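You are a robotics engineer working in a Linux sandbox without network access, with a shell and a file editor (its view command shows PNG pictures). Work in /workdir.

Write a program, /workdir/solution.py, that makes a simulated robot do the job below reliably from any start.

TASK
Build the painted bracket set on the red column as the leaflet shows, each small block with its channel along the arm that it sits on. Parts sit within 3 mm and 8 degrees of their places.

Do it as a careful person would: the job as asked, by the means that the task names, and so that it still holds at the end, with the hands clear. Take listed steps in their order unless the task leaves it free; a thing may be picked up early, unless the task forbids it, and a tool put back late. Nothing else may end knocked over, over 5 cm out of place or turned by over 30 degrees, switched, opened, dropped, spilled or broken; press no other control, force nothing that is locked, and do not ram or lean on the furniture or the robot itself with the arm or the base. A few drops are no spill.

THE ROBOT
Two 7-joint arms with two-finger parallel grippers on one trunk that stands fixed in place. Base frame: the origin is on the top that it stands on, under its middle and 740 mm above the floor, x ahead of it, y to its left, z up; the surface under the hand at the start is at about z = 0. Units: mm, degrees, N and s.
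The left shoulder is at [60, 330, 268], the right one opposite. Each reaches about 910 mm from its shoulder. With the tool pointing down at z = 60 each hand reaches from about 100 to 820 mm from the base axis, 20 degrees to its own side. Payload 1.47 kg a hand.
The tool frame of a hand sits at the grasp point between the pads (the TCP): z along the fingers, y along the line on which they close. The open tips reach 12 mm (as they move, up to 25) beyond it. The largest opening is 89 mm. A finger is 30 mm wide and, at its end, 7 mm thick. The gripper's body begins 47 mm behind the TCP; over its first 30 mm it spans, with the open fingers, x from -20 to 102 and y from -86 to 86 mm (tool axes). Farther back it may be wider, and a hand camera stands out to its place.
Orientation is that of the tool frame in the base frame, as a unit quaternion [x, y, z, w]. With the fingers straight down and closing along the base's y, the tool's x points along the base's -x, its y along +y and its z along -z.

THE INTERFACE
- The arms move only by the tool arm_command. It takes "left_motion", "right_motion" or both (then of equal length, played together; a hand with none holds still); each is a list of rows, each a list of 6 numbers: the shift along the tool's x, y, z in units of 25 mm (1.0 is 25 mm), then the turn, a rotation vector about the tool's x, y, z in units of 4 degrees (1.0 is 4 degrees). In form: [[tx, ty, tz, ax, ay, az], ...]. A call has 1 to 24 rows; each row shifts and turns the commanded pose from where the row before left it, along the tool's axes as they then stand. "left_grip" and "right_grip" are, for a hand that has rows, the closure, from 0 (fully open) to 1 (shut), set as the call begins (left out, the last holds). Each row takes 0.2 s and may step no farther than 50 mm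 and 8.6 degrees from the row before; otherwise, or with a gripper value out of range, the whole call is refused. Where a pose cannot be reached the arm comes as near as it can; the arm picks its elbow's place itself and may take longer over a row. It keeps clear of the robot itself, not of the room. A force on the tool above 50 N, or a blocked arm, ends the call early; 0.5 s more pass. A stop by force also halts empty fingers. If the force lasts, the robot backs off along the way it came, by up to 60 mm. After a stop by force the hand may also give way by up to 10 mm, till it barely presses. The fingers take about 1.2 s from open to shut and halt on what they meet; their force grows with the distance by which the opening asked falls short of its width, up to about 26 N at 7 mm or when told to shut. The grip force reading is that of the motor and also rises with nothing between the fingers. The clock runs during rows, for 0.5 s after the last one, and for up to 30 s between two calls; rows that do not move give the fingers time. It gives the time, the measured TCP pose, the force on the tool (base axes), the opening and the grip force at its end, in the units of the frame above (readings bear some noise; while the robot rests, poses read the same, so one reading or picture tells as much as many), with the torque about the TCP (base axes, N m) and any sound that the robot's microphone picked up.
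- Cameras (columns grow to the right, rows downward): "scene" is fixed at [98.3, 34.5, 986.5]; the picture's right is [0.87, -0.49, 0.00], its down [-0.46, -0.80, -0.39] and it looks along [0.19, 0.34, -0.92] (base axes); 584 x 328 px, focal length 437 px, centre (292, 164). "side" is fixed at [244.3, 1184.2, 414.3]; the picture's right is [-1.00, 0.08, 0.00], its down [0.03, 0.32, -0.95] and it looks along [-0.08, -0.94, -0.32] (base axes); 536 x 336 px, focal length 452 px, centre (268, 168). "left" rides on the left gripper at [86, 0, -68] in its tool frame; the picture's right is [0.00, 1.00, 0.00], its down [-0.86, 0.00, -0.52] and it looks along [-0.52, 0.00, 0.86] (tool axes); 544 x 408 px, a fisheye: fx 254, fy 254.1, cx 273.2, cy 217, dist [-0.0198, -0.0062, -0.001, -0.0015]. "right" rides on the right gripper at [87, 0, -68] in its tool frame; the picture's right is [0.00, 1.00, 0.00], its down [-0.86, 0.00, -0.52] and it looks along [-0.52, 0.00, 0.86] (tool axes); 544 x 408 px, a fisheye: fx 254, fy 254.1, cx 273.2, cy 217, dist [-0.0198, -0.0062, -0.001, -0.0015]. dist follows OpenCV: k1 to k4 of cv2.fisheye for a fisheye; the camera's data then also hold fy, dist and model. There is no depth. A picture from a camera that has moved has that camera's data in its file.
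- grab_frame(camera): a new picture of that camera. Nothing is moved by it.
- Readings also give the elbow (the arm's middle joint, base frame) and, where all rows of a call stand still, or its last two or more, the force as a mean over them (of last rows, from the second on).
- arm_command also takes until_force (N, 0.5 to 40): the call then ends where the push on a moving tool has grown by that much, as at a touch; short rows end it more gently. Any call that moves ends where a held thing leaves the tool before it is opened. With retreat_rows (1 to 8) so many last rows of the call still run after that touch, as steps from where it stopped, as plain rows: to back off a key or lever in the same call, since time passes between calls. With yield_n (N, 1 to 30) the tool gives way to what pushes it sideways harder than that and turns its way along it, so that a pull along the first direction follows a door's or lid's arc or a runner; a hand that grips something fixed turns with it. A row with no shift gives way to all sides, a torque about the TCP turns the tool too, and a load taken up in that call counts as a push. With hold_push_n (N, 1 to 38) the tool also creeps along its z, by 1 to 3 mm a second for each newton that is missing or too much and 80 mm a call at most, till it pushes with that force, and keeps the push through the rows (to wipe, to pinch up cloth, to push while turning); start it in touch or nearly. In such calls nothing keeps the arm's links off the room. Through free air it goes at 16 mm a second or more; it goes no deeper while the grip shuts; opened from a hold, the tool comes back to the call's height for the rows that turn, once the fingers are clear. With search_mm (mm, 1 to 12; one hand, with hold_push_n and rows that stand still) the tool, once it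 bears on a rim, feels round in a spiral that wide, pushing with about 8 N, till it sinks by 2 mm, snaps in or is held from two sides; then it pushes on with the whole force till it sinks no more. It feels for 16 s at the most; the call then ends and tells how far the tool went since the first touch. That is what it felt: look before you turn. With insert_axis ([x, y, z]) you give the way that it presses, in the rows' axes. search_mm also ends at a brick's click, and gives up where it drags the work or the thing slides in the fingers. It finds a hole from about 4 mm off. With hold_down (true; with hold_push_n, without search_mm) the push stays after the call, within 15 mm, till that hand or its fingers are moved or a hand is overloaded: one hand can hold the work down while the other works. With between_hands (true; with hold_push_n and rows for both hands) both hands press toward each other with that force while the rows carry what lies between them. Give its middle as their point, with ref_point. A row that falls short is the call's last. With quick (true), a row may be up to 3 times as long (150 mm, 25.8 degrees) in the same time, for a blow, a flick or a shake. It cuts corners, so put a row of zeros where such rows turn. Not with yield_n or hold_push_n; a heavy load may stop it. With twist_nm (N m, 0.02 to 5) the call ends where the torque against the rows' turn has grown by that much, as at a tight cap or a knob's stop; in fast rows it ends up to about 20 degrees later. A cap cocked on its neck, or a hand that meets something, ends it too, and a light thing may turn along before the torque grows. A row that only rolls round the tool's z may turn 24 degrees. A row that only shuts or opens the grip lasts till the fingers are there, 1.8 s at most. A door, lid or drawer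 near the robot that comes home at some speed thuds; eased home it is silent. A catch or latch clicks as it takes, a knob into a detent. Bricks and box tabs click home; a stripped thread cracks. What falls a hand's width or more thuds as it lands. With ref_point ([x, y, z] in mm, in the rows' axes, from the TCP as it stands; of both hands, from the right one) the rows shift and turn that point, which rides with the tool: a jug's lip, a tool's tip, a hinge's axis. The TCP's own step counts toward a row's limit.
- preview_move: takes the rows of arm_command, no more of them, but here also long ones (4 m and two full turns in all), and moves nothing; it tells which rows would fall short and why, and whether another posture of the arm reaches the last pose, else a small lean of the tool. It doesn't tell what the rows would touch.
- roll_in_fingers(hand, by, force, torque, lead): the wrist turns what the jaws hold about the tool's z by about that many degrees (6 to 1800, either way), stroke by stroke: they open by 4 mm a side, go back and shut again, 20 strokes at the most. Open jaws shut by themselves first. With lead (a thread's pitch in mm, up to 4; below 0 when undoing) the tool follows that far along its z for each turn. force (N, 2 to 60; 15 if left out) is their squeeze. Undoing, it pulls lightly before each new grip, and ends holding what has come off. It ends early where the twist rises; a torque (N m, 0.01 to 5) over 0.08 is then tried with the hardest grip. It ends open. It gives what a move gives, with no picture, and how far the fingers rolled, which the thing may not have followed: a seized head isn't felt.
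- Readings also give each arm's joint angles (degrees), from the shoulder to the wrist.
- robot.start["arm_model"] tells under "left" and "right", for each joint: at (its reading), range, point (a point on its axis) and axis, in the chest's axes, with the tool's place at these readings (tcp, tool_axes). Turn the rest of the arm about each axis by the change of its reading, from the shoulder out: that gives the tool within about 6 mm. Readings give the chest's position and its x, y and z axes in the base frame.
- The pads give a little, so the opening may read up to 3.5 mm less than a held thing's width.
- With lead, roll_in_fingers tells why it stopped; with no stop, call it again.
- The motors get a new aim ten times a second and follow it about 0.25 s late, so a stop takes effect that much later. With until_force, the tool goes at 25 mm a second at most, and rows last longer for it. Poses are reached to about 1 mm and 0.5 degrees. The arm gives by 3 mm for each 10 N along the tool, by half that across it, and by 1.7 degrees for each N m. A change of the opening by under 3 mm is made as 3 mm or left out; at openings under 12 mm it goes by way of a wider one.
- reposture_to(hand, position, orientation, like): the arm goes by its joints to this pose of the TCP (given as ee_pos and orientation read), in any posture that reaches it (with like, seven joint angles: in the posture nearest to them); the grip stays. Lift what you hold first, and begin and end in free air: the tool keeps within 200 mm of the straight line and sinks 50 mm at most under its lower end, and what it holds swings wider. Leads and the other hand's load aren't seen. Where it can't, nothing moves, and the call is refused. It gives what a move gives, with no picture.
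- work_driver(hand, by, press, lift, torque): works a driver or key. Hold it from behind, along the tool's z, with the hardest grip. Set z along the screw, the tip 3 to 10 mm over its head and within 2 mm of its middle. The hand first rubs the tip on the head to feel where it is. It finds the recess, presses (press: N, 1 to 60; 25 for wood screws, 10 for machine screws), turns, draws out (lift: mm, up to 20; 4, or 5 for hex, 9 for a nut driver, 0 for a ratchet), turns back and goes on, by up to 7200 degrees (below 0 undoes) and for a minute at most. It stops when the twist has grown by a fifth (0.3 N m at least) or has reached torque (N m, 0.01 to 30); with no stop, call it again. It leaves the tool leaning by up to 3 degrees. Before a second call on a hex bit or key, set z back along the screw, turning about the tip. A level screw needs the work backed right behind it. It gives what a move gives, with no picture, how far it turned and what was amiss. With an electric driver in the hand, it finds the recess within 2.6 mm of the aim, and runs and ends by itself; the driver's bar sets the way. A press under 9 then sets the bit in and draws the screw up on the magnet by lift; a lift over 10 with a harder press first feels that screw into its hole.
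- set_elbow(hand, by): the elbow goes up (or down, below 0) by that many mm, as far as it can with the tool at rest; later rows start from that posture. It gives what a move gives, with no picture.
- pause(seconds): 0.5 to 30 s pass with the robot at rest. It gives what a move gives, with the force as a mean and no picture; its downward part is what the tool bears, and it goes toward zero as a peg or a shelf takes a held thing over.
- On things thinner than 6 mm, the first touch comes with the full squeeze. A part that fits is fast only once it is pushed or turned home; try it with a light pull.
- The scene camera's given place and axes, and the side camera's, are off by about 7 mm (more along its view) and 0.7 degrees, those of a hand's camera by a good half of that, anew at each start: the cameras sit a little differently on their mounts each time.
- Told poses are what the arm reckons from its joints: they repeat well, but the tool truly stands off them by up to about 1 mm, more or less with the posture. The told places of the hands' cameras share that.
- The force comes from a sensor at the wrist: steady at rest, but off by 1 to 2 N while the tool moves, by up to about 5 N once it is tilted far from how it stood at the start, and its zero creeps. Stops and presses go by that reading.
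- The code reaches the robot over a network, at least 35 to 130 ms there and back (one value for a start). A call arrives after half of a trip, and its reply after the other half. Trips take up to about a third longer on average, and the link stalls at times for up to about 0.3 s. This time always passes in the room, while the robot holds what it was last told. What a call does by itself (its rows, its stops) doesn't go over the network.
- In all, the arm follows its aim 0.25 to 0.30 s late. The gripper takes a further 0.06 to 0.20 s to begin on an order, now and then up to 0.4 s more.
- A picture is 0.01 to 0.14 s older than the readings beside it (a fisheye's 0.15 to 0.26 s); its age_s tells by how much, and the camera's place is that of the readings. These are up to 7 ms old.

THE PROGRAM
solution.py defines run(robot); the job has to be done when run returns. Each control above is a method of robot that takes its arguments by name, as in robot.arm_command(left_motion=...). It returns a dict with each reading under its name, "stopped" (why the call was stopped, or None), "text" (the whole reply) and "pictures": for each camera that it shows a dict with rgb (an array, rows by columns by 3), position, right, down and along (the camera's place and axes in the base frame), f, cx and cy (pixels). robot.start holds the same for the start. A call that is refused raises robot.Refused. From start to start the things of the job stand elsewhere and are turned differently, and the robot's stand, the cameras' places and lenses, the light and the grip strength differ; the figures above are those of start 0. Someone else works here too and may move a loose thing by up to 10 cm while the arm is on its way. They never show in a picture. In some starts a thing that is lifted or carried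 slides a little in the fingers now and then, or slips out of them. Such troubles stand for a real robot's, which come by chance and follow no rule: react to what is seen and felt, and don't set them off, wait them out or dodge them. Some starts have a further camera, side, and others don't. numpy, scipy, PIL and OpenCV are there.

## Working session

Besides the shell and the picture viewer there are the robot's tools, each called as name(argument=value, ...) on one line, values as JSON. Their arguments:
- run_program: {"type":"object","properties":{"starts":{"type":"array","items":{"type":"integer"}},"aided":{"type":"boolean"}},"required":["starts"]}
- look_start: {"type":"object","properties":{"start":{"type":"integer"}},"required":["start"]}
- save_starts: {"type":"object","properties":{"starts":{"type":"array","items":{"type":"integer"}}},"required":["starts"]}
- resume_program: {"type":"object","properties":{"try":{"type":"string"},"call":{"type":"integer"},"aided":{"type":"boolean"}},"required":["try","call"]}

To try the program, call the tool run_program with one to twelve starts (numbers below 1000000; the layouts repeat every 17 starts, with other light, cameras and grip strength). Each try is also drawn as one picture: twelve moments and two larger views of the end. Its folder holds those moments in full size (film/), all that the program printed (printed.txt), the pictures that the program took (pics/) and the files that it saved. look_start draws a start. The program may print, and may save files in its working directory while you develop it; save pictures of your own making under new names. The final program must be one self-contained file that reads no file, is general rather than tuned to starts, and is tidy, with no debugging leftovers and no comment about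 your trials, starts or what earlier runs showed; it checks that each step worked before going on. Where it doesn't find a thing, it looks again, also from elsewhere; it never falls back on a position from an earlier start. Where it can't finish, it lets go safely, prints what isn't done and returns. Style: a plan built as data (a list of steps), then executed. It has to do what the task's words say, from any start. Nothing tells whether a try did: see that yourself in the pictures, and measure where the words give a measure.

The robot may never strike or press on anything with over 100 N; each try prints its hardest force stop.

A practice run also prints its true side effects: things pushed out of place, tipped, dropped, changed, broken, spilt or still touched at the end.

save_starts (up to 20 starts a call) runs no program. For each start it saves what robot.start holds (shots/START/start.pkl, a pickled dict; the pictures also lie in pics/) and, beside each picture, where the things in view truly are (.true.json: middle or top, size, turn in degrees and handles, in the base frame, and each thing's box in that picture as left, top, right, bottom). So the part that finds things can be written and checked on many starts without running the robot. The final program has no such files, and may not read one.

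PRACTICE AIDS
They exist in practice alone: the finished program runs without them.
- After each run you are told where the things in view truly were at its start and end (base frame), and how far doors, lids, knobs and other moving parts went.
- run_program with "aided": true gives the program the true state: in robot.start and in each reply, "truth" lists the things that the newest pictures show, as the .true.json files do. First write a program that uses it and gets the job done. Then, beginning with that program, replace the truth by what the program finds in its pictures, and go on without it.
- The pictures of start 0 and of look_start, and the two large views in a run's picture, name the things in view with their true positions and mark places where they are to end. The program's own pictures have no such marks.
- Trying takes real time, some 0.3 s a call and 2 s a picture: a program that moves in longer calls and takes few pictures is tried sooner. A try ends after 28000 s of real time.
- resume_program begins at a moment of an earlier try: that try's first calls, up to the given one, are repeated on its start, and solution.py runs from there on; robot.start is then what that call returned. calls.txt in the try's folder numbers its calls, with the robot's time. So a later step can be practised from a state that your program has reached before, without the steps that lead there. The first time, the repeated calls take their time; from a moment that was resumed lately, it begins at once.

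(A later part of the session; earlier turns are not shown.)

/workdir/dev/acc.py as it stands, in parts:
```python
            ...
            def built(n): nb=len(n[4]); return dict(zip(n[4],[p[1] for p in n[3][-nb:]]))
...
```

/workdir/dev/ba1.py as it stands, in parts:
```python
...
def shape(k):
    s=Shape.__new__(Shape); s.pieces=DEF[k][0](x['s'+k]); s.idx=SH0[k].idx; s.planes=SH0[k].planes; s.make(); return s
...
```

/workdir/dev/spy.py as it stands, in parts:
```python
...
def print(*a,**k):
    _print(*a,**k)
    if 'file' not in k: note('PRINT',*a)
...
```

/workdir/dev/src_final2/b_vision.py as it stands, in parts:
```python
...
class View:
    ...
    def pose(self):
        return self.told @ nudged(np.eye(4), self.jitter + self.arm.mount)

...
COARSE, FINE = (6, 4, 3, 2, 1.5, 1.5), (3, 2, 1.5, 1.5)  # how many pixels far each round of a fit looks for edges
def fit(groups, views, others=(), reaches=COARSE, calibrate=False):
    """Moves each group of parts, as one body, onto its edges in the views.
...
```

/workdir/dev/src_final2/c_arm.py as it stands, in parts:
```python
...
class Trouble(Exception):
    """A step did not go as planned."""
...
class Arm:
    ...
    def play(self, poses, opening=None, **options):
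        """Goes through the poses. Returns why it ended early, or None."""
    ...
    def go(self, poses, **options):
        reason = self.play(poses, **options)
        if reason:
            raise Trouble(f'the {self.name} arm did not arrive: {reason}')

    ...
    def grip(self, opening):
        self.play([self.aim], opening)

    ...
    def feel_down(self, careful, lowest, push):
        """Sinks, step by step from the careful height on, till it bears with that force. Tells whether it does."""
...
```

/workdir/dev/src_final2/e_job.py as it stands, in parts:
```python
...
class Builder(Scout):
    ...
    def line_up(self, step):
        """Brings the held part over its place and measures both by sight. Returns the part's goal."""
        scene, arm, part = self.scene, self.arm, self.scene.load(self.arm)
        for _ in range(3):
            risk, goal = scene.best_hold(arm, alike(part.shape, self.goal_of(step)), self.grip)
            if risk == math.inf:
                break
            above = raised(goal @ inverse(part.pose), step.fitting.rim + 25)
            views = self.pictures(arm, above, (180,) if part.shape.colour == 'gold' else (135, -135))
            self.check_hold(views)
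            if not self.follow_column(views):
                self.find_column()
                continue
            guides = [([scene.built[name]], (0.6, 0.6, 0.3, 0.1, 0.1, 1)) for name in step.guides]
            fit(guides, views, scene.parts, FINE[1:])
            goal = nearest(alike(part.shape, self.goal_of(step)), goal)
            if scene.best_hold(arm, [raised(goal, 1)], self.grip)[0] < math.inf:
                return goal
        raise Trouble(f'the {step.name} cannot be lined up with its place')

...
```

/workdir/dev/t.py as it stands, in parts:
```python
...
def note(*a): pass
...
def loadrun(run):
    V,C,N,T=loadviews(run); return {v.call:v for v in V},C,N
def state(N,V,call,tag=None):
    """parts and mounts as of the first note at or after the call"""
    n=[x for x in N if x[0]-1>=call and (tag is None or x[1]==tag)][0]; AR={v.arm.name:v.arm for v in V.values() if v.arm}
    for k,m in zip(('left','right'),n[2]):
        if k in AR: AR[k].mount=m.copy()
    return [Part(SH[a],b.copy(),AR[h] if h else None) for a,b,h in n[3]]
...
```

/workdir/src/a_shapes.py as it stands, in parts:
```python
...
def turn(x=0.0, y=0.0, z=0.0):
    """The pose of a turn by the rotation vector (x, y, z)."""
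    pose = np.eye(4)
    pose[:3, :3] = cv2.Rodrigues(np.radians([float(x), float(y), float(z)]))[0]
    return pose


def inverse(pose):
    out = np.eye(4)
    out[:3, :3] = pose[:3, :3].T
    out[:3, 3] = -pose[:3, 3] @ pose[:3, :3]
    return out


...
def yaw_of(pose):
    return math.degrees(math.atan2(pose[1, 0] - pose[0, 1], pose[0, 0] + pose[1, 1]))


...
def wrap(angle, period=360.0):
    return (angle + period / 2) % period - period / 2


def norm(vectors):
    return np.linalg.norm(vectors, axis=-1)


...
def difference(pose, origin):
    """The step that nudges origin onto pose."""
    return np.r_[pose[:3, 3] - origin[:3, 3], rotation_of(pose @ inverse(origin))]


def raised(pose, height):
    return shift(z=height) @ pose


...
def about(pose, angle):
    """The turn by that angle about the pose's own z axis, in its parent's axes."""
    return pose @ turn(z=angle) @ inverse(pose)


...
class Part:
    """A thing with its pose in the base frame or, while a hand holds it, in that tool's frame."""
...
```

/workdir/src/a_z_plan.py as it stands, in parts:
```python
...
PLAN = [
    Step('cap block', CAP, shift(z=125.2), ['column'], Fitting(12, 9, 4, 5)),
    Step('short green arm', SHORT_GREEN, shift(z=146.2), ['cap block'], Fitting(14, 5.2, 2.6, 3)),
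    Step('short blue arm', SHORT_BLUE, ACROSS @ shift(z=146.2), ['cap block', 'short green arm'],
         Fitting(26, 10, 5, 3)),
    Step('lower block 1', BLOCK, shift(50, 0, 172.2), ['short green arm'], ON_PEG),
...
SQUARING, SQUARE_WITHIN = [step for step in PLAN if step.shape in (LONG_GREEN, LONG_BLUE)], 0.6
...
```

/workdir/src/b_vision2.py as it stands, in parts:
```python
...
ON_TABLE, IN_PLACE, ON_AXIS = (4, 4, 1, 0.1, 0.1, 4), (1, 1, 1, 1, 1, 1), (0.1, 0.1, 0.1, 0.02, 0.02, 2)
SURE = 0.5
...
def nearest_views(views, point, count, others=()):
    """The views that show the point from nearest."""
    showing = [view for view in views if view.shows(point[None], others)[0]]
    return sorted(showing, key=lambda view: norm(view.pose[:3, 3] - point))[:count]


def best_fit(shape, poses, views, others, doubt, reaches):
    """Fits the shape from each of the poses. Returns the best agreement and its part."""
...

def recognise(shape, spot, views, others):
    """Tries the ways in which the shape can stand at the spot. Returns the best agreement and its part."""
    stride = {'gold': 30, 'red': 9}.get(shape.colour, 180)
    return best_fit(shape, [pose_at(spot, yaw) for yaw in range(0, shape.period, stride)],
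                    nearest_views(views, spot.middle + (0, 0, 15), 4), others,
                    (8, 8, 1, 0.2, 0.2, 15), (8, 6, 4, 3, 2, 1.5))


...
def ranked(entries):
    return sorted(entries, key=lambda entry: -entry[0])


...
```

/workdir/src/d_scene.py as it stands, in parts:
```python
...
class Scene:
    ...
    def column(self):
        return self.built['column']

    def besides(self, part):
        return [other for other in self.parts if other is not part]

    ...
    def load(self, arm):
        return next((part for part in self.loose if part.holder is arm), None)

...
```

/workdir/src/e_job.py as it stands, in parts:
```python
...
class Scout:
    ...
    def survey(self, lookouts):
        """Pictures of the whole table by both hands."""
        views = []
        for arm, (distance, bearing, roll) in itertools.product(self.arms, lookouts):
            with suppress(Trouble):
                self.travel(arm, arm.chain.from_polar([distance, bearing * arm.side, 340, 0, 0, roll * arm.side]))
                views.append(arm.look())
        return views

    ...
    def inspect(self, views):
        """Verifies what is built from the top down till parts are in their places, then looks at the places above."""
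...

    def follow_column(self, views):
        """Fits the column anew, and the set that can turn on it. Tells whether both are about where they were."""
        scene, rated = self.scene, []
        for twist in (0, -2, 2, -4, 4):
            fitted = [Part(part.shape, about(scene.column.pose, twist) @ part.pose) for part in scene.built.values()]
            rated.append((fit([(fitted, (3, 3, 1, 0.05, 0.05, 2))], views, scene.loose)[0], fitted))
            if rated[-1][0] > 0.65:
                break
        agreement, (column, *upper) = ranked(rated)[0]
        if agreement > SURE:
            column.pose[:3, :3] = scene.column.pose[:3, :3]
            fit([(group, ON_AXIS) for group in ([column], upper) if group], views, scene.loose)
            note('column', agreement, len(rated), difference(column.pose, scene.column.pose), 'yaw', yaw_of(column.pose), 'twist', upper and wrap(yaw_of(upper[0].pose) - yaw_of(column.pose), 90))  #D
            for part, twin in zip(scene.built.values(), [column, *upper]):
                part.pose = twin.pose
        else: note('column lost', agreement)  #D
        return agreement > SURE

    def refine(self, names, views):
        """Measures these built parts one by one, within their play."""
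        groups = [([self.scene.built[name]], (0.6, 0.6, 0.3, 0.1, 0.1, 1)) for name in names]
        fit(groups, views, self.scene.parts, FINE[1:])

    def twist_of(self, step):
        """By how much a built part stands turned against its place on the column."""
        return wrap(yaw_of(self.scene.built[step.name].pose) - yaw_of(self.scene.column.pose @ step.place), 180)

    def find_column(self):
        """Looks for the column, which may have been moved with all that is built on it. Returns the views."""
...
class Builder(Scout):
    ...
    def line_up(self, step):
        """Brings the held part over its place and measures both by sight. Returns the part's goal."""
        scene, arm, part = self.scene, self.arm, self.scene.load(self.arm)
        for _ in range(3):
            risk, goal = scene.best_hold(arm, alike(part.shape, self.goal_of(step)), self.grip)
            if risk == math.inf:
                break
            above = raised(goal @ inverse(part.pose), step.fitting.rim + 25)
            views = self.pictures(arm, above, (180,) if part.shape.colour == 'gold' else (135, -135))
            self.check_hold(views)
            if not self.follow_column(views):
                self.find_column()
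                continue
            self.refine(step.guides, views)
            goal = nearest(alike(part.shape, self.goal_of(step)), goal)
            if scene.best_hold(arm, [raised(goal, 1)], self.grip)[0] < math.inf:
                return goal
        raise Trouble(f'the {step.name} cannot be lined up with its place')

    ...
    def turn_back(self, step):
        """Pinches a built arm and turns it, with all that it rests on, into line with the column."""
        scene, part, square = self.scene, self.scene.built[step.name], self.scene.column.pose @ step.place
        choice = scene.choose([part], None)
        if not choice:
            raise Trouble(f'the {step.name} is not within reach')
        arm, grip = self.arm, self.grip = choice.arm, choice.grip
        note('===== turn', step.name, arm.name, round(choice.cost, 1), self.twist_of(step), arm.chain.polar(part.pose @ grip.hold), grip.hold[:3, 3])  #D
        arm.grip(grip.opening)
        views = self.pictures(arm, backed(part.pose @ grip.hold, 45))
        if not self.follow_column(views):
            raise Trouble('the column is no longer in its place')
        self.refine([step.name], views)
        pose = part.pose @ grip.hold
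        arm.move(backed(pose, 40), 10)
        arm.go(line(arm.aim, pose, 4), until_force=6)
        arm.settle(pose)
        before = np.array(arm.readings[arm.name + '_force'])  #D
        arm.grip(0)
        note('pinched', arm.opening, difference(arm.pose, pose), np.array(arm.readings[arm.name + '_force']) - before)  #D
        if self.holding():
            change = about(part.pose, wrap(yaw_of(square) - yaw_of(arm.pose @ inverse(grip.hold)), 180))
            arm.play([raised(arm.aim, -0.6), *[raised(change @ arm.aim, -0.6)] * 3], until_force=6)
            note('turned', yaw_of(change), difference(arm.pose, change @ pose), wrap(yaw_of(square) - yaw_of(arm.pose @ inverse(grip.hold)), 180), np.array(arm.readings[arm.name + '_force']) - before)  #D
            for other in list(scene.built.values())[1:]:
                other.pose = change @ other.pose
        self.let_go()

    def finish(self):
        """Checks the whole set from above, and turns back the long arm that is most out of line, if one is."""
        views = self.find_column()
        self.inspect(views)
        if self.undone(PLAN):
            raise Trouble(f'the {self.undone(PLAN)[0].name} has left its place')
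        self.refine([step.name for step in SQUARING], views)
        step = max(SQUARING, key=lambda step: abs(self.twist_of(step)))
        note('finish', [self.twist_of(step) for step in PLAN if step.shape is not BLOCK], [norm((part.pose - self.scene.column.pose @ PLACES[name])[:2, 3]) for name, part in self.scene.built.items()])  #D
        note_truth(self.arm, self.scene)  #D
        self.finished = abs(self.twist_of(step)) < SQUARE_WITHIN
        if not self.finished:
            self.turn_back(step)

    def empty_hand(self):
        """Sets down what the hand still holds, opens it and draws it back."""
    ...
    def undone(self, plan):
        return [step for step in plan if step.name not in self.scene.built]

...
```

```bash
cd /workdir && python - <<'E'
def sub(f,a,b):
    s=open(f).read(); assert s.count(a)==1,(f,a,s.count(a)); open(f,'w').write(s.replace(a,b))
f='src/e_job.py'
sub(f,'''            change = about(part.pose, wrap(yaw_of(square) - yaw_of(arm.pose @ inverse(grip.hold)), 180))
            arm.play([raised(arm.aim, -0.6), *[raised(change @ arm.aim, -0.6)] * 3], until_force=6)
''','''            arm.feel_down(arm.aim[2, 3] - 0.5, arm.aim[2, 3] - 1.5, 1.2)
            note('pressed', difference(arm.pose, pose), np.array(arm.readings[arm.name + '_force']) - before)  #D
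            change = about(part.pose, wrap(yaw_of(square) - yaw_of(arm.pose @ inverse(grip.hold)), 180))
            arm.go([change @ arm.aim] * 3, until_force=6)
''')
sub(f,'''        views = self.find_column()
        self.inspect(views)
        if self.undone(PLAN):
            raise Trouble(f'the {self.undone(PLAN)[0].name} has left its place')
        self.refine([step.name for step in SQUARING], views)
        step = max(''','''        scene, views = self.scene, self.find_column()
        for part in (scene.built[step.name] for step in SQUARING):
            agreement, twin = best_fit(part.shape, [part.pose @ turn(z=twist) for twist in (0, -2, 2)],
                                       nearest_views(views, part.middle, 3), scene.besides(part), IN_PLACE, COARSE)
            note('long arm', agreement, twin and difference(twin.pose, part.pose))  #D
            if agreement < SURE or norm(twin.middle - part.middle) > 4:
                raise Trouble(f'the {part.shape.name} is not seen in its place')
            part.pose = twin.pose
        self.inspect(views)
        if self.undone(PLAN):
            raise Trouble(f'the {self.undone(PLAN)[0].name} has left its place')
        step = max(''')
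sub(f,'''        with suppress(Trouble):
            if self.scene.load(self.arm):
                self.empty_hand()
''','''        with suppress(Trouble):
            self.empty_hand()
''')
E
cat > /tmp/t2.py <<'E'
import sys; exec(open('/workdir/dev/t.py').read())
for run in sys.argv[1:]:
    V,C,N=loadrun(run); calls=sorted(V)
    c=[n for n in N if n[1]=='column'][-1][0]-1
    views=[V[k] for k in calls if k<=c][-3:]; n=[n for n in N if n[0]-1>=c][-1]; P=state(N,V,n[0]-1); built=dict(zip(n[4],P[-len(n[4]):])); o=[]
    if len(built)<14: continue
    for name in ('long green arm','long blue arm'):
        part=built[name]; others=[p for p in P if p is not part]; r=[]
        for e in (0,-2.5,2.5):
            for slide in (True,False):
                poses=[part.pose@turn(z=e+t) for t in (0,-2,2)]
                if slide: a,tw=best_fit(part.shape,poses,views,others,IN_PLACE,COARSE)
                else:
                    if e: continue
                    tw=Part(part.shape,part.pose); a,=fit([([tw],IN_PLACE)],views,others,FINE)
                r.append(f'{a:.2f} d{norm(tw.middle-part.middle):.1f} y{difference(tw.pose,part.pose)[5]:+.2f}')
        o.append(' , '.join(r))
    print(run,' || '.join(o),flush=True)
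E
(OMP_NUM_THREADS=1 python /tmp/t2.py $(cd runs; ls -d 024_*) > /tmp/a.txt 2>&1 &); OMP_NUM_THREADS=1 python /tmp/t2.py $(cd runs; ls -d 025_* 031_*) > /tmp/b.txt 2>&1; cat /tmp/a.txt /tmp/b.txt
```

```text
024_start68 0.87 d1.0 y-0.00 , 0.86 d1.0 y+0.00 , 0.86 d0.9 y-0.00 , 0.87 d1.0 y+0.00 || 0.92 d0.6 y-0.38 , 0.92 d0.6 y-0.38 , 0.92 d0.6 y-0.39 , 0.92 d0.6 y-0.38
024_start69 0.75 d0.4 y-0.08 , 0.74 d0.4 y-0.08 , 0.71 d0.3 y-0.08 , 0.72 d0.3 y-0.07 || 0.88 d0.5 y-0.07 , 0.88 d0.5 y-0.05 , 0.89 d0.5 y-0.08 , 0.88 d0.5 y-0.05
024_start70 0.84 d0.3 y+0.26 , 0.79 d0.2 y+0.27 , 0.85 d0.3 y+0.26 , 0.80 d0.2 y+0.28 || 0.87 d0.4 y+0.23 , 0.86 d0.4 y+0.24 , 0.87 d0.4 y+0.20 , 0.86 d0.4 y+0.28
024_start71 0.69 d0.7 y+0.18 , 0.68 d0.7 y+0.19 , 0.69 d0.7 y+0.18 , 0.71 d0.7 y+0.20 || 0.85 d0.6 y+0.04 , 0.85 d0.6 y+0.06 , 0.83 d0.5 y+0.03 , 0.83 d0.6 y+0.06
024_start72 0.73 d0.9 y-0.04 , 0.66 d0.9 y-0.06 , 0.72 d0.9 y-0.06 , 0.72 d0.9 y-0.06 || 0.81 d0.1 y+0.10 , 0.81 d0.1 y+0.10 , 0.81 d0.1 y+0.09 , 0.81 d0.1 y+0.11
024_start73 0.72 d1.1 y-0.28 , 0.64 d1.0 y-0.30 , 0.74 d1.0 y-0.36 , 0.74 d1.1 y-0.30 || 0.83 d0.9 y-0.17 , 0.78 d0.8 y-0.15 , 0.85 d0.9 y-0.16 , 0.82 d0.9 y-0.14
024_start74 0.71 d0.4 y-0.06 , 0.72 d0.3 y-0.04 , 0.71 d0.3 y-0.06 , 0.71 d0.3 y-0.04 || 0.82 d0.6 y-0.18 , 0.81 d0.6 y-0.16 , 0.82 d0.6 y-0.16 , 0.82 d0.6 y-0.15
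024_start75 0.84 d0.8 y+0.06 , 0.82 d0.8 y+0.05 , 0.82 d0.7 y+0.03 , 0.84 d0.8 y+0.05 || 0.86 d0.2 y-0.05 , 0.75 d0.2 y-0.05 , 0.85 d0.2 y-0.06 , 0.85 d0.2 y-0.04
024_start76 0.67 d0.8 y-0.05 , 0.56 d0.6 y-0.07 , 0.67 d0.8 y-0.09 , 0.67 d0.8 y-0.04 || 0.90 d0.6 y+0.07 , 0.90 d0.6 y+0.08 , 0.90 d0.6 y+0.06 , 0.90 d0.6 y+0.08
024_start77 0.72 d0.7 y+0.15 , 0.73 d0.7 y+0.16 , 0.76 d0.6 y+0.12 , 0.75 d0.7 y+0.19 || 0.78 d0.3 y+0.27 , 0.76 d0.3 y+0.28 , 0.78 d0.3 y+0.27 , 0.77 d0.3 y+0.29
024_start78 0.74 d0.8 y+0.00 , 0.72 d0.8 y+0.00 , 0.72 d0.8 y-0.01 , 0.73 d0.8 y+0.01 || 0.65 d7.3 y-0.31 , 0.60 d0.6 y-0.31 , 0.65 d7.3 y-0.31 , 0.65 d7.3 y-0.30
024_start79 0.79 d1.0 y+0.09 , 0.80 d1.0 y+0.06 , 0.73 d1.1 y+0.00 , 0.79 d1.0 y+0.10 || 0.82 d0.2 y+0.21 , 0.82 d0.3 y+0.22 , 0.81 d0.3 y+0.21 , 0.82 d0.2 y+0.23
025_start100 0.58 d0.2 y-0.18 , 0.46 d0.2 y-0.17 , 0.58 d0.2 y-0.19 , 0.53 d0.3 y-0.18 || 0.88 d0.7 y-0.02 , 0.88 d0.7 y-0.02 , 0.89 d0.7 y-0.07 , 0.89 d0.7 y+0.02
025_start101 0.75 d0.4 y+0.10 , 0.76 d0.4 y+0.10 , 0.75 d0.4 y+0.09 , 0.76 d0.4 y+0.12 || 0.88 d0.2 y-0.13 , 0.89 d0.2 y-0.13 , 0.88 d0.2 y-0.14 , 0.89 d0.2 y-0.13
025_start80 0.76 d1.2 y+0.10 , 0.75 d1.2 y+0.10 , 0.75 d1.2 y+0.09 , 0.76 d1.2 y+0.12 || 0.86 d0.5 y-0.13 , 0.84 d0.5 y-0.13 , 0.85 d0.5 y-0.14 , 0.86 d0.5 y-0.11
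025_start81 0.76 d1.2 y-0.06 , 0.75 d1.1 y-0.08 , 0.78 d1.2 y-0.12 , 0.76 d1.2 y-0.08 || 0.82 d0.4 y+0.03 , 0.68 d0.2 y+0.04 , 0.82 d0.4 y+0.02 , 0.82 d0.4 y+0.05
025_start82 0.55 d0.5 y-0.00 , 0.56 d0.5 y-0.02 , 0.55 d0.6 y-0.82 , 0.55 d0.5 y+0.00 || 0.86 d0.7 y-0.10 , 0.86 d0.7 y-0.10 , 0.86 d0.7 y-0.10 , 0.86 d0.7 y-0.08
025_start83 0.72 d0.7 y-0.23 , 0.73 d0.6 y-0.25 , 0.74 d0.7 y-0.25 , 0.74 d0.6 y-0.25 || 0.81 d0.4 y-0.16 , 0.77 d0.4 y-0.13 , 0.89 d0.4 y-0.20 , 0.89 d0.4 y-0.08
025_start84 0.71 d0.8 y+0.14 , 0.61 d0.7 y+0.14 , 0.70 d0.7 y+0.06 , 0.68 d0.9 y+0.17 || 0.79 d0.3 y+0.01 , 0.79 d0.3 y+0.03 , 0.80 d7.5 y+0.03 , 0.79 d0.3 y+0.04
025_start85 0.75 d0.4 y+0.10 , 0.75 d0.4 y+0.11 , 0.76 d0.4 y+0.08 , 0.76 d0.4 y+0.13 || 0.79 d0.3 y-0.01 , 0.77 d0.3 y-0.02 , 0.85 d0.4 y-0.09 , 0.77 d0.4 y+0.04
025_start86 0.68 d0.9 y+0.02 , 0.67 d0.8 y+0.00 , 0.66 d0.8 y+0.00 , 0.68 d0.9 y+0.02 || 0.87 d0.6 y-0.04 , 0.80 d0.6 y-0.02 , 0.87 d0.6 y-0.08 , 0.82 d0.6 y-0.01
025_start88 0.81 d1.1 y-0.24 , 0.81 d1.1 y-0.23 , 0.82 d1.1 y-0.24 , 0.82 d1.1 y-0.21 || 0.91 d0.3 y+0.11 , 0.90 d0.3 y+0.11 , 0.92 d0.3 y+0.10 , 0.92 d0.3 y+0.16
025_start92 0.64 d0.5 y-0.13 , 0.62 d0.5 y-0.12 , 0.65 d0.5 y-0.12 , 0.64 d0.5 y-0.08 || 0.83 d0.4 y-0.18 , 0.84 d0.4 y-0.16 , 0.83 d0.4 y-0.19 , 0.84 d0.4 y-0.16
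025_start96 0.77 d1.0 y-0.01 , 0.75 d1.0 y-0.01 , 0.77 d1.0 y-0.01 , 0.77 d1.0 y+0.00 || 0.78 d0.5 y+0.18 , 0.77 d0.5 y+0.19 , 0.77 d0.5 y+0.18 , 0.77 d0.6 y+0.19
031_start101 0.77 d0.2 y-0.14 , 0.76 d0.1 y-0.17 , 0.76 d0.1 y-0.17 , 0.77 d0.2 y-0.13 || 0.80 d0.1 y-0.00 , 0.78 d0.1 y-0.01 , 0.78 d0.1 y-0.02 , 0.80 d0.1 y+0.02
031_start205 0.68 d0.2 y+0.02 , 0.73 d0.1 y+0.00 , 0.65 d0.2 y-0.02 , 0.67 d0.2 y+0.02 || 0.79 d0.1 y-0.03 , 0.77 d0.0 y-0.01 , 0.79 d0.1 y-0.03 , 0.79 d0.1 y+0.03
031_start207 0.77 d0.1 y-0.02 , 0.76 d0.1 y-0.03 , 0.77 d0.1 y-0.03 , 0.77 d0.1 y-0.03 || 0.84 d0.1 y+0.08 , 0.81 d0.1 y+0.06 , 0.84 d0.1 y+0.06 , 0.85 d0.1 y+0.10
031_start70 0.73 d0.2 y+0.01 , 0.72 d0.2 y+0.03 , 0.73 d0.2 y+0.01 , 0.72 d0.2 y+0.03 || 0.88 d0.3 y-0.01 , 0.77 d0.3 y-0.01 , 0.88 d0.2 y-0.02 , 0.84 d0.1 y+0.05
```

```bash
cd /workdir && python - <<'E'
def sub(f,a,b):
    s=open(f).read(); assert s.count(a)==1,(f,a,s.count(a)); open(f,'w').write(s.replace(a,b))
sub('src/b_vision2.py','''def recognise(shape,''','''def turned_fit(parts, views, others, doubt):
    """Fits twins of the parts as one body, from several turns about the first. Returns the agreement and the twins."""
    rated = []
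    for twist in (0, -2, 2, -4, 4):
        twins = [Part(part.shape, about(parts[0].pose, twist) @ part.pose) for part in parts]
        rated.append((fit([(twins, doubt)], views, [other for other in others if other not in parts])[0], twins))
        if rated[-1][0] > 0.7:
            break
    return ranked(rated)[0]


def recognise(shape,''')
f='src/e_job.py'
s=open(f).read(); a=s.index('    def follow_column(self'); b=s.index('    def refine(self')
s=s[:a]+'''    def follow_column(self, views):
        """Fits the column anew, and the set that can turn on it. Tells whether both are about where they were."""
        scene, built = self.scene, list(self.scene.built.values())
        agreement, (column, *upper) = turned_fit(built, views, scene.loose, (3, 3, 1, 0.05, 0.05, 2))
        if agreement > SURE:
            column.pose[:3, :3] = scene.column.pose[:3, :3]
            fit([(group, ON_AXIS) for group in ([column], upper) if group], views, scene.loose)
            note('column', agreement, difference(column.pose, scene.column.pose), 'yaw', yaw_of(column.pose), 'twist', upper and wrap(yaw_of(upper[0].pose) - yaw_of(column.pose), 90))  #D
            for part, twin in zip(built, [column, *upper]):
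                part.pose = twin.pose
        else: note('column lost', agreement)  #D
        return agreement > SURE

    def follow_arm(self, step, views):
        """Fits a built arm anew, together with the blocks on its pegs."""
        built = self.scene.built
        parts = [built[step.name], *(built[upper.name] for upper in PLAN if upper.guides == [step.name])]
        agreement, twins = turned_fit(parts, nearest_views(views, parts[0].middle, 3), self.scene.parts, IN_PLACE)
        note('long arm', agreement, difference(twins[0].pose, parts[0].pose))  #D
        if agreement > SURE:
            for part, twin in zip(parts, twins):
                part.pose = twin.pose

'''+s[s.index('    def twist_of(self'):]
open(f,'w').write(s)
sub(f,'''            self.refine(step.guides, views)
''','''            guides = [([scene.built[name]], (0.6, 0.6, 0.3, 0.1, 0.1, 1)) for name in step.guides]
            fit(guides, views, scene.parts, FINE[1:])
''')
sub(f,'''        self.refine([step.name], views)
''','''        self.follow_arm(step, views)
''')
s=open(f).read(); a=s.index('        scene, views = self.scene, self.find_column()'); b=s.index('        self.inspect(views)\n        if self.undone(PLAN):')
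s=s[:a]+'''        views = self.find_column()
        for step in SQUARING:
            self.follow_arm(step, views)
'''+s[b:]
open(f,'w').write(s)
E
cat > /tmp/t2.py <<'E'
import sys; exec(open('/workdir/dev/t.py').read())
for run in sys.argv[1:]:
    V,C,N=loadrun(run); calls=sorted(V)
    c=[n for n in N if n[1]=='column'][-1][0]-1
    views=[V[k] for k in calls if k<=c][-3:]; n=[n for n in N if n[0]-1>=c][-1]; P=state(N,V,n[0]-1); built=dict(zip(n[4],P[-len(n[4]):])); o=[]
    if len(built)<14: continue
    for step in SQUARING:
        parts=[built[step.name], *(built[upper.name] for upper in PLAN if upper.guides == [step.name])]; others=[p for p in P if p not in parts]; r=[]
        for e in (0,-1.2,1.2,-2.5,2.5):
            a,tw=turned_fit([Part(p.shape,about(parts[0].pose,e)@p.pose) for p in parts],views,others,IN_PLACE)
            r.append(f'{a:.2f} d{norm(tw[0].middle-parts[0].middle):.1f} {difference(tw[0].pose,parts[0].pose)[5]:+.1f}')
        o.append(', '.join(r))
    print(run[4:],' || '.join(o),flush=True)
E
(OMP_NUM_THREADS=1 python /tmp/t2.py $(cd runs; ls -d 024_*) > /tmp/a.txt 2>&1 &); OMP_NUM_THREADS=1 python /tmp/t2.py $(cd runs; ls -d 025_* 031_*) > /tmp/b.txt 2>&1; cat /tmp/a.txt /tmp/b.txt; sed -n '/def turn_back/,/def empty_hand/p' src/e_job.py | grep -v '#D$'
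```

```text
start68 0.89 d0.2 -0.0, 0.88 d0.2 -0.0, 0.89 d0.2 -0.0, 0.89 d0.2 -0.0, 0.89 d0.2 -0.0 || 0.91 d0.2 -0.0, 0.91 d0.2 -0.0, 0.91 d0.2 -0.0, 0.91 d0.1 -0.0, 0.91 d0.2 -0.0
start69 0.87 d0.1 -0.0, 0.87 d0.1 -0.0, 0.87 d0.1 -0.0, 0.88 d0.1 -0.0, 0.87 d0.1 -0.0 || 0.90 d0.1 +0.0, 0.90 d0.1 +0.0, 0.90 d0.1 +0.0, 0.90 d0.1 +0.0, 0.90 d0.1 +0.0
start70 0.87 d0.1 +0.0, 0.88 d0.1 +0.0, 0.88 d0.1 +0.0, 0.88 d0.1 +0.0, 0.88 d0.1 +0.0 || 0.95 d0.3 +0.0, 0.94 d0.3 +0.0, 0.94 d0.3 +0.0, 0.95 d0.3 +0.0, 0.94 d0.3 +0.0
start71 0.86 d0.4 -0.0, 0.86 d0.4 -0.0, 0.87 d0.4 -0.0, 0.87 d0.4 -0.0, 0.87 d0.4 -0.0 || 0.89 d0.1 +0.0, 0.89 d0.1 +0.0, 0.90 d0.1 +0.0, 0.90 d0.1 +0.0, 0.89 d0.1 +0.0
start72 0.81 d0.4 +0.0, 0.81 d0.4 +0.0, 0.81 d0.4 +0.0, 0.81 d0.4 +0.0, 0.82 d0.4 +0.0 || 0.91 d0.2 +0.0, 0.91 d0.2 +0.0, 0.91 d0.2 +0.0, 0.90 d0.2 +0.0, 0.91 d0.2 +0.0
start73 0.83 d0.2 -0.0, 0.83 d0.2 -0.0, 0.83 d0.2 +0.0, 0.83 d0.2 -0.0, 0.83 d0.2 -0.0 || 0.90 d0.2 -0.0, 0.89 d0.2 -0.0, 0.90 d0.2 -0.0, 0.89 d0.2 -0.0, 0.90 d0.2 -0.0
start74 0.86 d0.2 -0.0, 0.87 d0.2 -0.0, 0.86 d0.2 +0.0, 0.86 d0.2 -0.0, 0.86 d0.2 +0.0 || 0.79 d0.1 +0.0, 0.79 d0.1 +0.0, 0.80 d0.1 +0.0, 0.79 d0.1 +0.0, 0.79 d0.1 +0.0
start75 0.88 d0.3 +0.0, 0.88 d0.3 -0.0, 0.88 d0.3 +0.0, 0.87 d0.3 +0.0, 0.88 d0.3 +0.0 || 0.91 d0.0 +0.0, 0.91 d0.0 +0.0, 0.91 d0.0 +0.0, 0.91 d0.0 +0.0, 0.91 d0.0 +0.0
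start76 0.81 d0.2 -0.0, 0.82 d0.2 -0.0, 0.81 d0.2 -0.0, 0.81 d0.2 -0.0, 0.82 d0.2 -0.0 || 0.85 d0.2 +0.0, 0.86 d0.2 +0.0, 0.86 d0.2 +0.0, 0.85 d0.2 +0.0, 0.86 d0.2 +0.0
start77 0.87 d0.3 +0.0, 0.87 d0.3 +0.0, 0.87 d0.3 +0.0, 0.87 d0.3 +0.0, 0.87 d0.3 +0.0 || 0.83 d0.0 +0.0, 0.83 d0.0 +0.0, 0.83 d0.0 +0.0, 0.83 d0.0 +0.0, 0.83 d0.0 +0.0
start78 0.86 d0.2 +0.0, 0.87 d0.2 -0.0, 0.86 d0.2 +0.0, 0.86 d0.2 +0.0, 0.87 d0.2 +0.0 || 0.92 d0.1 -0.1, 0.92 d0.1 -0.1, 0.92 d0.1 -0.1, 0.92 d0.1 -0.1, 0.92 d0.1 -0.1
start79 0.91 d0.3 -0.0, 0.91 d0.3 -0.1, 0.91 d0.3 -0.0, 0.91 d0.3 -0.0, 0.91 d0.3 -0.0 || 0.95 d0.1 +0.0, 0.95 d0.1 +0.0, 0.95 d0.1 +0.0, 0.95 d0.1 +0.0, 0.95 d0.1 +0.0
start100 0.84 d0.0 -0.0, 0.85 d0.0 -0.0, 0.86 d0.0 -0.0, 0.85 d0.0 -0.0, 0.86 d0.0 -0.0 || 0.85 d0.4 -0.0, 0.85 d0.4 -0.0, 0.85 d0.4 -0.0, 0.85 d0.4 -0.0, 0.85 d0.4 -0.0
start101 0.94 d0.2 +0.0, 0.94 d0.2 +0.0, 0.94 d0.2 +0.0, 0.94 d0.2 +0.0, 0.94 d0.2 +0.0 || 0.95 d0.2 -0.0, 0.95 d0.2 -0.0, 0.96 d0.2 -0.0, 0.95 d0.2 -0.0, 0.95 d0.2 -0.0
start80 0.82 d0.2 -0.0, 0.81 d0.2 -0.0, 0.81 d0.2 -0.0, 0.81 d0.2 -0.0, 0.81 d0.2 -0.0 || 0.88 d0.2 +0.0, 0.88 d0.2 -0.0, 0.87 d0.2 +0.0, 0.87 d0.2 -0.0, 0.87 d0.2 +0.0
start81 0.77 d0.5 +0.0, 0.77 d0.5 +0.0, 0.76 d0.5 +0.0, 0.77 d0.5 +0.0, 0.77 d0.5 +0.0 || 0.91 d0.1 +0.0, 0.91 d0.1 +0.0, 0.91 d0.1 +0.0, 0.91 d0.1 +0.0, 0.91 d0.1 +0.0
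start82 0.84 d0.2 +0.0, 0.83 d0.2 +0.0, 0.83 d0.2 +0.0, 0.83 d0.2 +0.0, 0.83 d0.2 +0.0 || 0.88 d0.2 +0.0, 0.88 d0.2 -0.0, 0.88 d0.2 +0.0, 0.88 d0.2 -0.0, 0.88 d0.2 +0.0
start83 0.90 d0.3 -0.1, 0.90 d0.3 -0.1, 0.90 d0.3 -0.1, 0.90 d0.3 -0.1, 0.90 d0.3 -0.1 || 0.89 d0.3 -0.0, 0.89 d0.3 -0.0, 0.89 d0.3 -0.0, 0.90 d0.3 -0.0, 0.89 d0.3 -0.0
start84 0.88 d0.5 +0.0, 0.87 d0.5 +0.0, 0.88 d0.5 +0.0, 0.88 d0.5 +0.0, 0.87 d0.5 +0.0 || 0.93 d0.2 +0.0, 0.93 d0.2 +0.0, 0.93 d0.2 +0.0, 0.93 d0.2 +0.0, 0.93 d0.2 +0.0
start85 0.87 d0.2 +0.0, 0.87 d0.2 +0.0, 0.87 d0.2 +0.0, 0.87 d0.2 +0.0, 0.87 d0.2 +0.0 || 0.89 d0.1 +0.0, 0.89 d0.1 +0.0, 0.89 d0.1 +0.0, 0.88 d0.1 +0.0, 0.89 d0.1 +0.0
start86 0.85 d0.4 -0.0, 0.86 d0.4 -0.0, 0.86 d0.4 -0.0, 0.86 d0.4 -0.0, 0.86 d0.4 -0.0 || 0.94 d0.2 +0.0, 0.94 d0.2 +0.0, 0.94 d0.2 +0.0, 0.94 d0.2 +0.0, 0.94 d0.2 +0.0
start88 0.86 d0.5 -0.0, 0.86 d0.6 -0.0, 0.86 d0.5 -0.0, 0.86 d0.6 -0.0, 0.86 d0.5 -0.0 || 0.95 d0.2 +0.0, 0.95 d0.2 +0.0, 0.95 d0.2 +0.0, 0.95 d0.2 +0.0, 0.95 d0.2 +0.0
start92 0.87 d0.2 -0.0, 0.87 d0.2 -0.0, 0.87 d0.2 -0.0, 0.87 d0.2 -0.0, 0.87 d0.2 -0.0 || 0.84 d0.3 +0.0, 0.84 d0.3 +0.0, 0.83 d0.3 +0.0, 0.84 d0.3 +0.0, 0.84 d0.3 +0.0
start96 0.89 d0.3 -0.1, 0.89 d0.3 -0.1, 0.89 d0.3 -0.1, 0.89 d0.3 -0.1, 0.88 d0.3 -0.1 || 0.92 d0.2 +0.0, 0.93 d0.2 +0.0, 0.93 d0.2 +0.0, 0.93 d0.2 +0.0, 0.92 d0.2 +0.0
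start101 0.94 d0.1 -0.0, 0.94 d0.1 -0.0, 0.94 d0.1 -0.0, 0.94 d0.1 -0.0, 0.94 d0.1 -0.0 || 0.94 d0.0 +0.0, 0.94 d0.0 -0.0, 0.94 d0.0 +0.0, 0.94 d0.0 -0.0, 0.94 d0.0 +0.0
start205 0.89 d0.0 +0.0, 0.89 d0.0 +0.0, 0.89 d0.0 +0.0, 0.89 d0.0 +0.0, 0.90 d0.0 +0.0 || 0.88 d0.0 -0.0, 0.88 d0.0 -0.0, 0.89 d0.0 -0.0, 0.88 d0.0 -0.0, 0.89 d0.0 -0.0
start207 0.89 d0.1 -0.0, 0.89 d0.1 -0.0, 0.89 d0.1 -0.0, 0.89 d0.1 -0.0, 0.89 d0.1 -0.0 || 0.85 d0.0 +0.0, 0.85 d0.0 +0.0, 0.85 d0.0 +0.0, 0.85 d0.0 +0.0, 0.85 d0.0 +0.0
start70 0.87 d0.0 +0.0, 0.86 d0.0 +0.0, 0.87 d0.0 +0.0, 0.86 d0.0 +0.0, 0.87 d0.0 +0.0 || 0.93 d0.0 +0.0, 0.93 d0.0 +0.0, 0.93 d0.0 +0.0, 0.93 d0.0 +0.0, 0.93 d0.0 +0.0
    def turn_back(self, step):
        """Pinches a built arm and turns it, with all that it rests on, into line with the column."""
        scene, part, square = self.scene, self.scene.built[step.name], self.scene.column.pose @ step.place
        choice = scene.choose([part], None)
        if not choice:
            raise Trouble(f'the {step.name} is not within reach')
        arm, grip = self.arm, self.grip = choice.arm, choice.grip
        arm.grip(grip.opening)
        views = self.pictures(arm, backed(part.pose @ grip.hold, 45))
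        if not self.follow_column(views):
            raise Trouble('the column is no longer in its place')
        self.follow_arm(step, views)
        pose = part.pose @ grip.hold
        arm.move(backed(pose, 40), 10)
        arm.go(line(arm.aim, pose, 4), until_force=6)
        arm.settle(pose)
        arm.grip(0)
        if self.holding():
            arm.feel_down(arm.aim[2, 3] - 0.5, arm.aim[2, 3] - 1.5, 1.2)
            change = about(part.pose, wrap(yaw_of(square) - yaw_of(arm.pose @ inverse(grip.hold)), 180))
            arm.go([change @ arm.aim] * 3, until_force=6)
            for other in list(scene.built.values())[1:]:
                other.pose = change @ other.pose
        self.let_go()

    def finish(self):
        """Checks the whole set from above, and turns back the long arm that is most out of line, if one is."""
        views = self.find_column()
        for step in SQUARING:
            self.follow_arm(step, views)
        self.inspect(views)
        if self.undone(PLAN):
            raise Trouble(f'the {self.undone(PLAN)[0].name} has left its place')
        step = max(SQUARING, key=lambda step: abs(self.twist_of(step)))
        self.finished = abs(self.twist_of(step)) < SQUARE_WITHIN
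        if not self.finished:
            self.turn_back(step)

    def empty_hand(self):
```

```bash
cd /workdir && ls && ls dev src && cat dev/build.sh && wc -l src/* && cat dev/exp10.py
```

```text
dev
pics
runs
shots
solution.py
src
start0
v
dev:
acc.py
an8.py
ba0.py
ba1.py
build.sh
calls.py
cases.py
cmp.py
ends.py
ends029.txt
ev1.py
evfind.py
exp1.py
exp10.py
exp2.py
exp3.py
exp4.py
exp5.py
exp6.py
exp7.py
exp8.py
exp9.py
fin.py
final_029.py
fit0.py
goals.py
holds.pkl
holds.py
kin0.py
kin1.py
lay.py
m0.pkl
m17.py
moved.py
n.sh
off.py
plan.py
pm.py
rect.py
shapefit.py
slides.py
spy.py
src_ctx5
src_ctx6
src_ctx7
src_final1
src_final2
stat.py
t.py
twist.py
x1.pkl
xlib.py

src:
a_shapes.py
a_z_plan.py
b_vision.py
b_vision2.py
c_arm.py
d_scene.py
e_job.py
#!/bin/bash
# build.sh [final | extra files...]
cd /workdir
if [ "$1" = final ]; then cat src/*.py | grep -v '#D$' > solution.py; else cat src/*.py dev/spy.py "$@" > solution.py; fi
python3 -m py_compile solution.py && wc -l solution.py; rm -rf __pycache__
   281 src/a_shapes.py
    38 src/a_z_plan.py
   178 src/b_vision.py
   345 src/b_vision2.py
   214 src/c_arm.py
   350 src/d_scene.py
   668 src/e_job.py
  2074 total

# forced twists: before some steps the top arm is turned to +-2.7 deg and the model is not told
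_seat=Builder.seat; _done=set()
def _seat2(s,step):
    _seat(s,step)
    plan={'lower block 2':('short blue arm',1),'long green arm':('long green arm',-1),'upper block 2':('long blue arm',1)}
    if step.name in plan and step.name not in _done:
        _done.add(step.name); name,sign=plan[step.name]; sign*=1 if int(s.scene.column.middle[0])%2 else -1
        st=[x for x in PLAN if x.name==name][0]
        old={n:p.pose.copy() for n,p in s.scene.built.items()}; t0=s.twist_of(st)
        s.turn_back(st._replace(place=st.place@turn(z=2.6*sign))); note('FORCED TWIST',name,t0,2.6*sign); note_truth(s.arm,s.scene)
        for n,p in s.scene.built.items(): p.pose=old[n]
Builder.seat=_seat2
```

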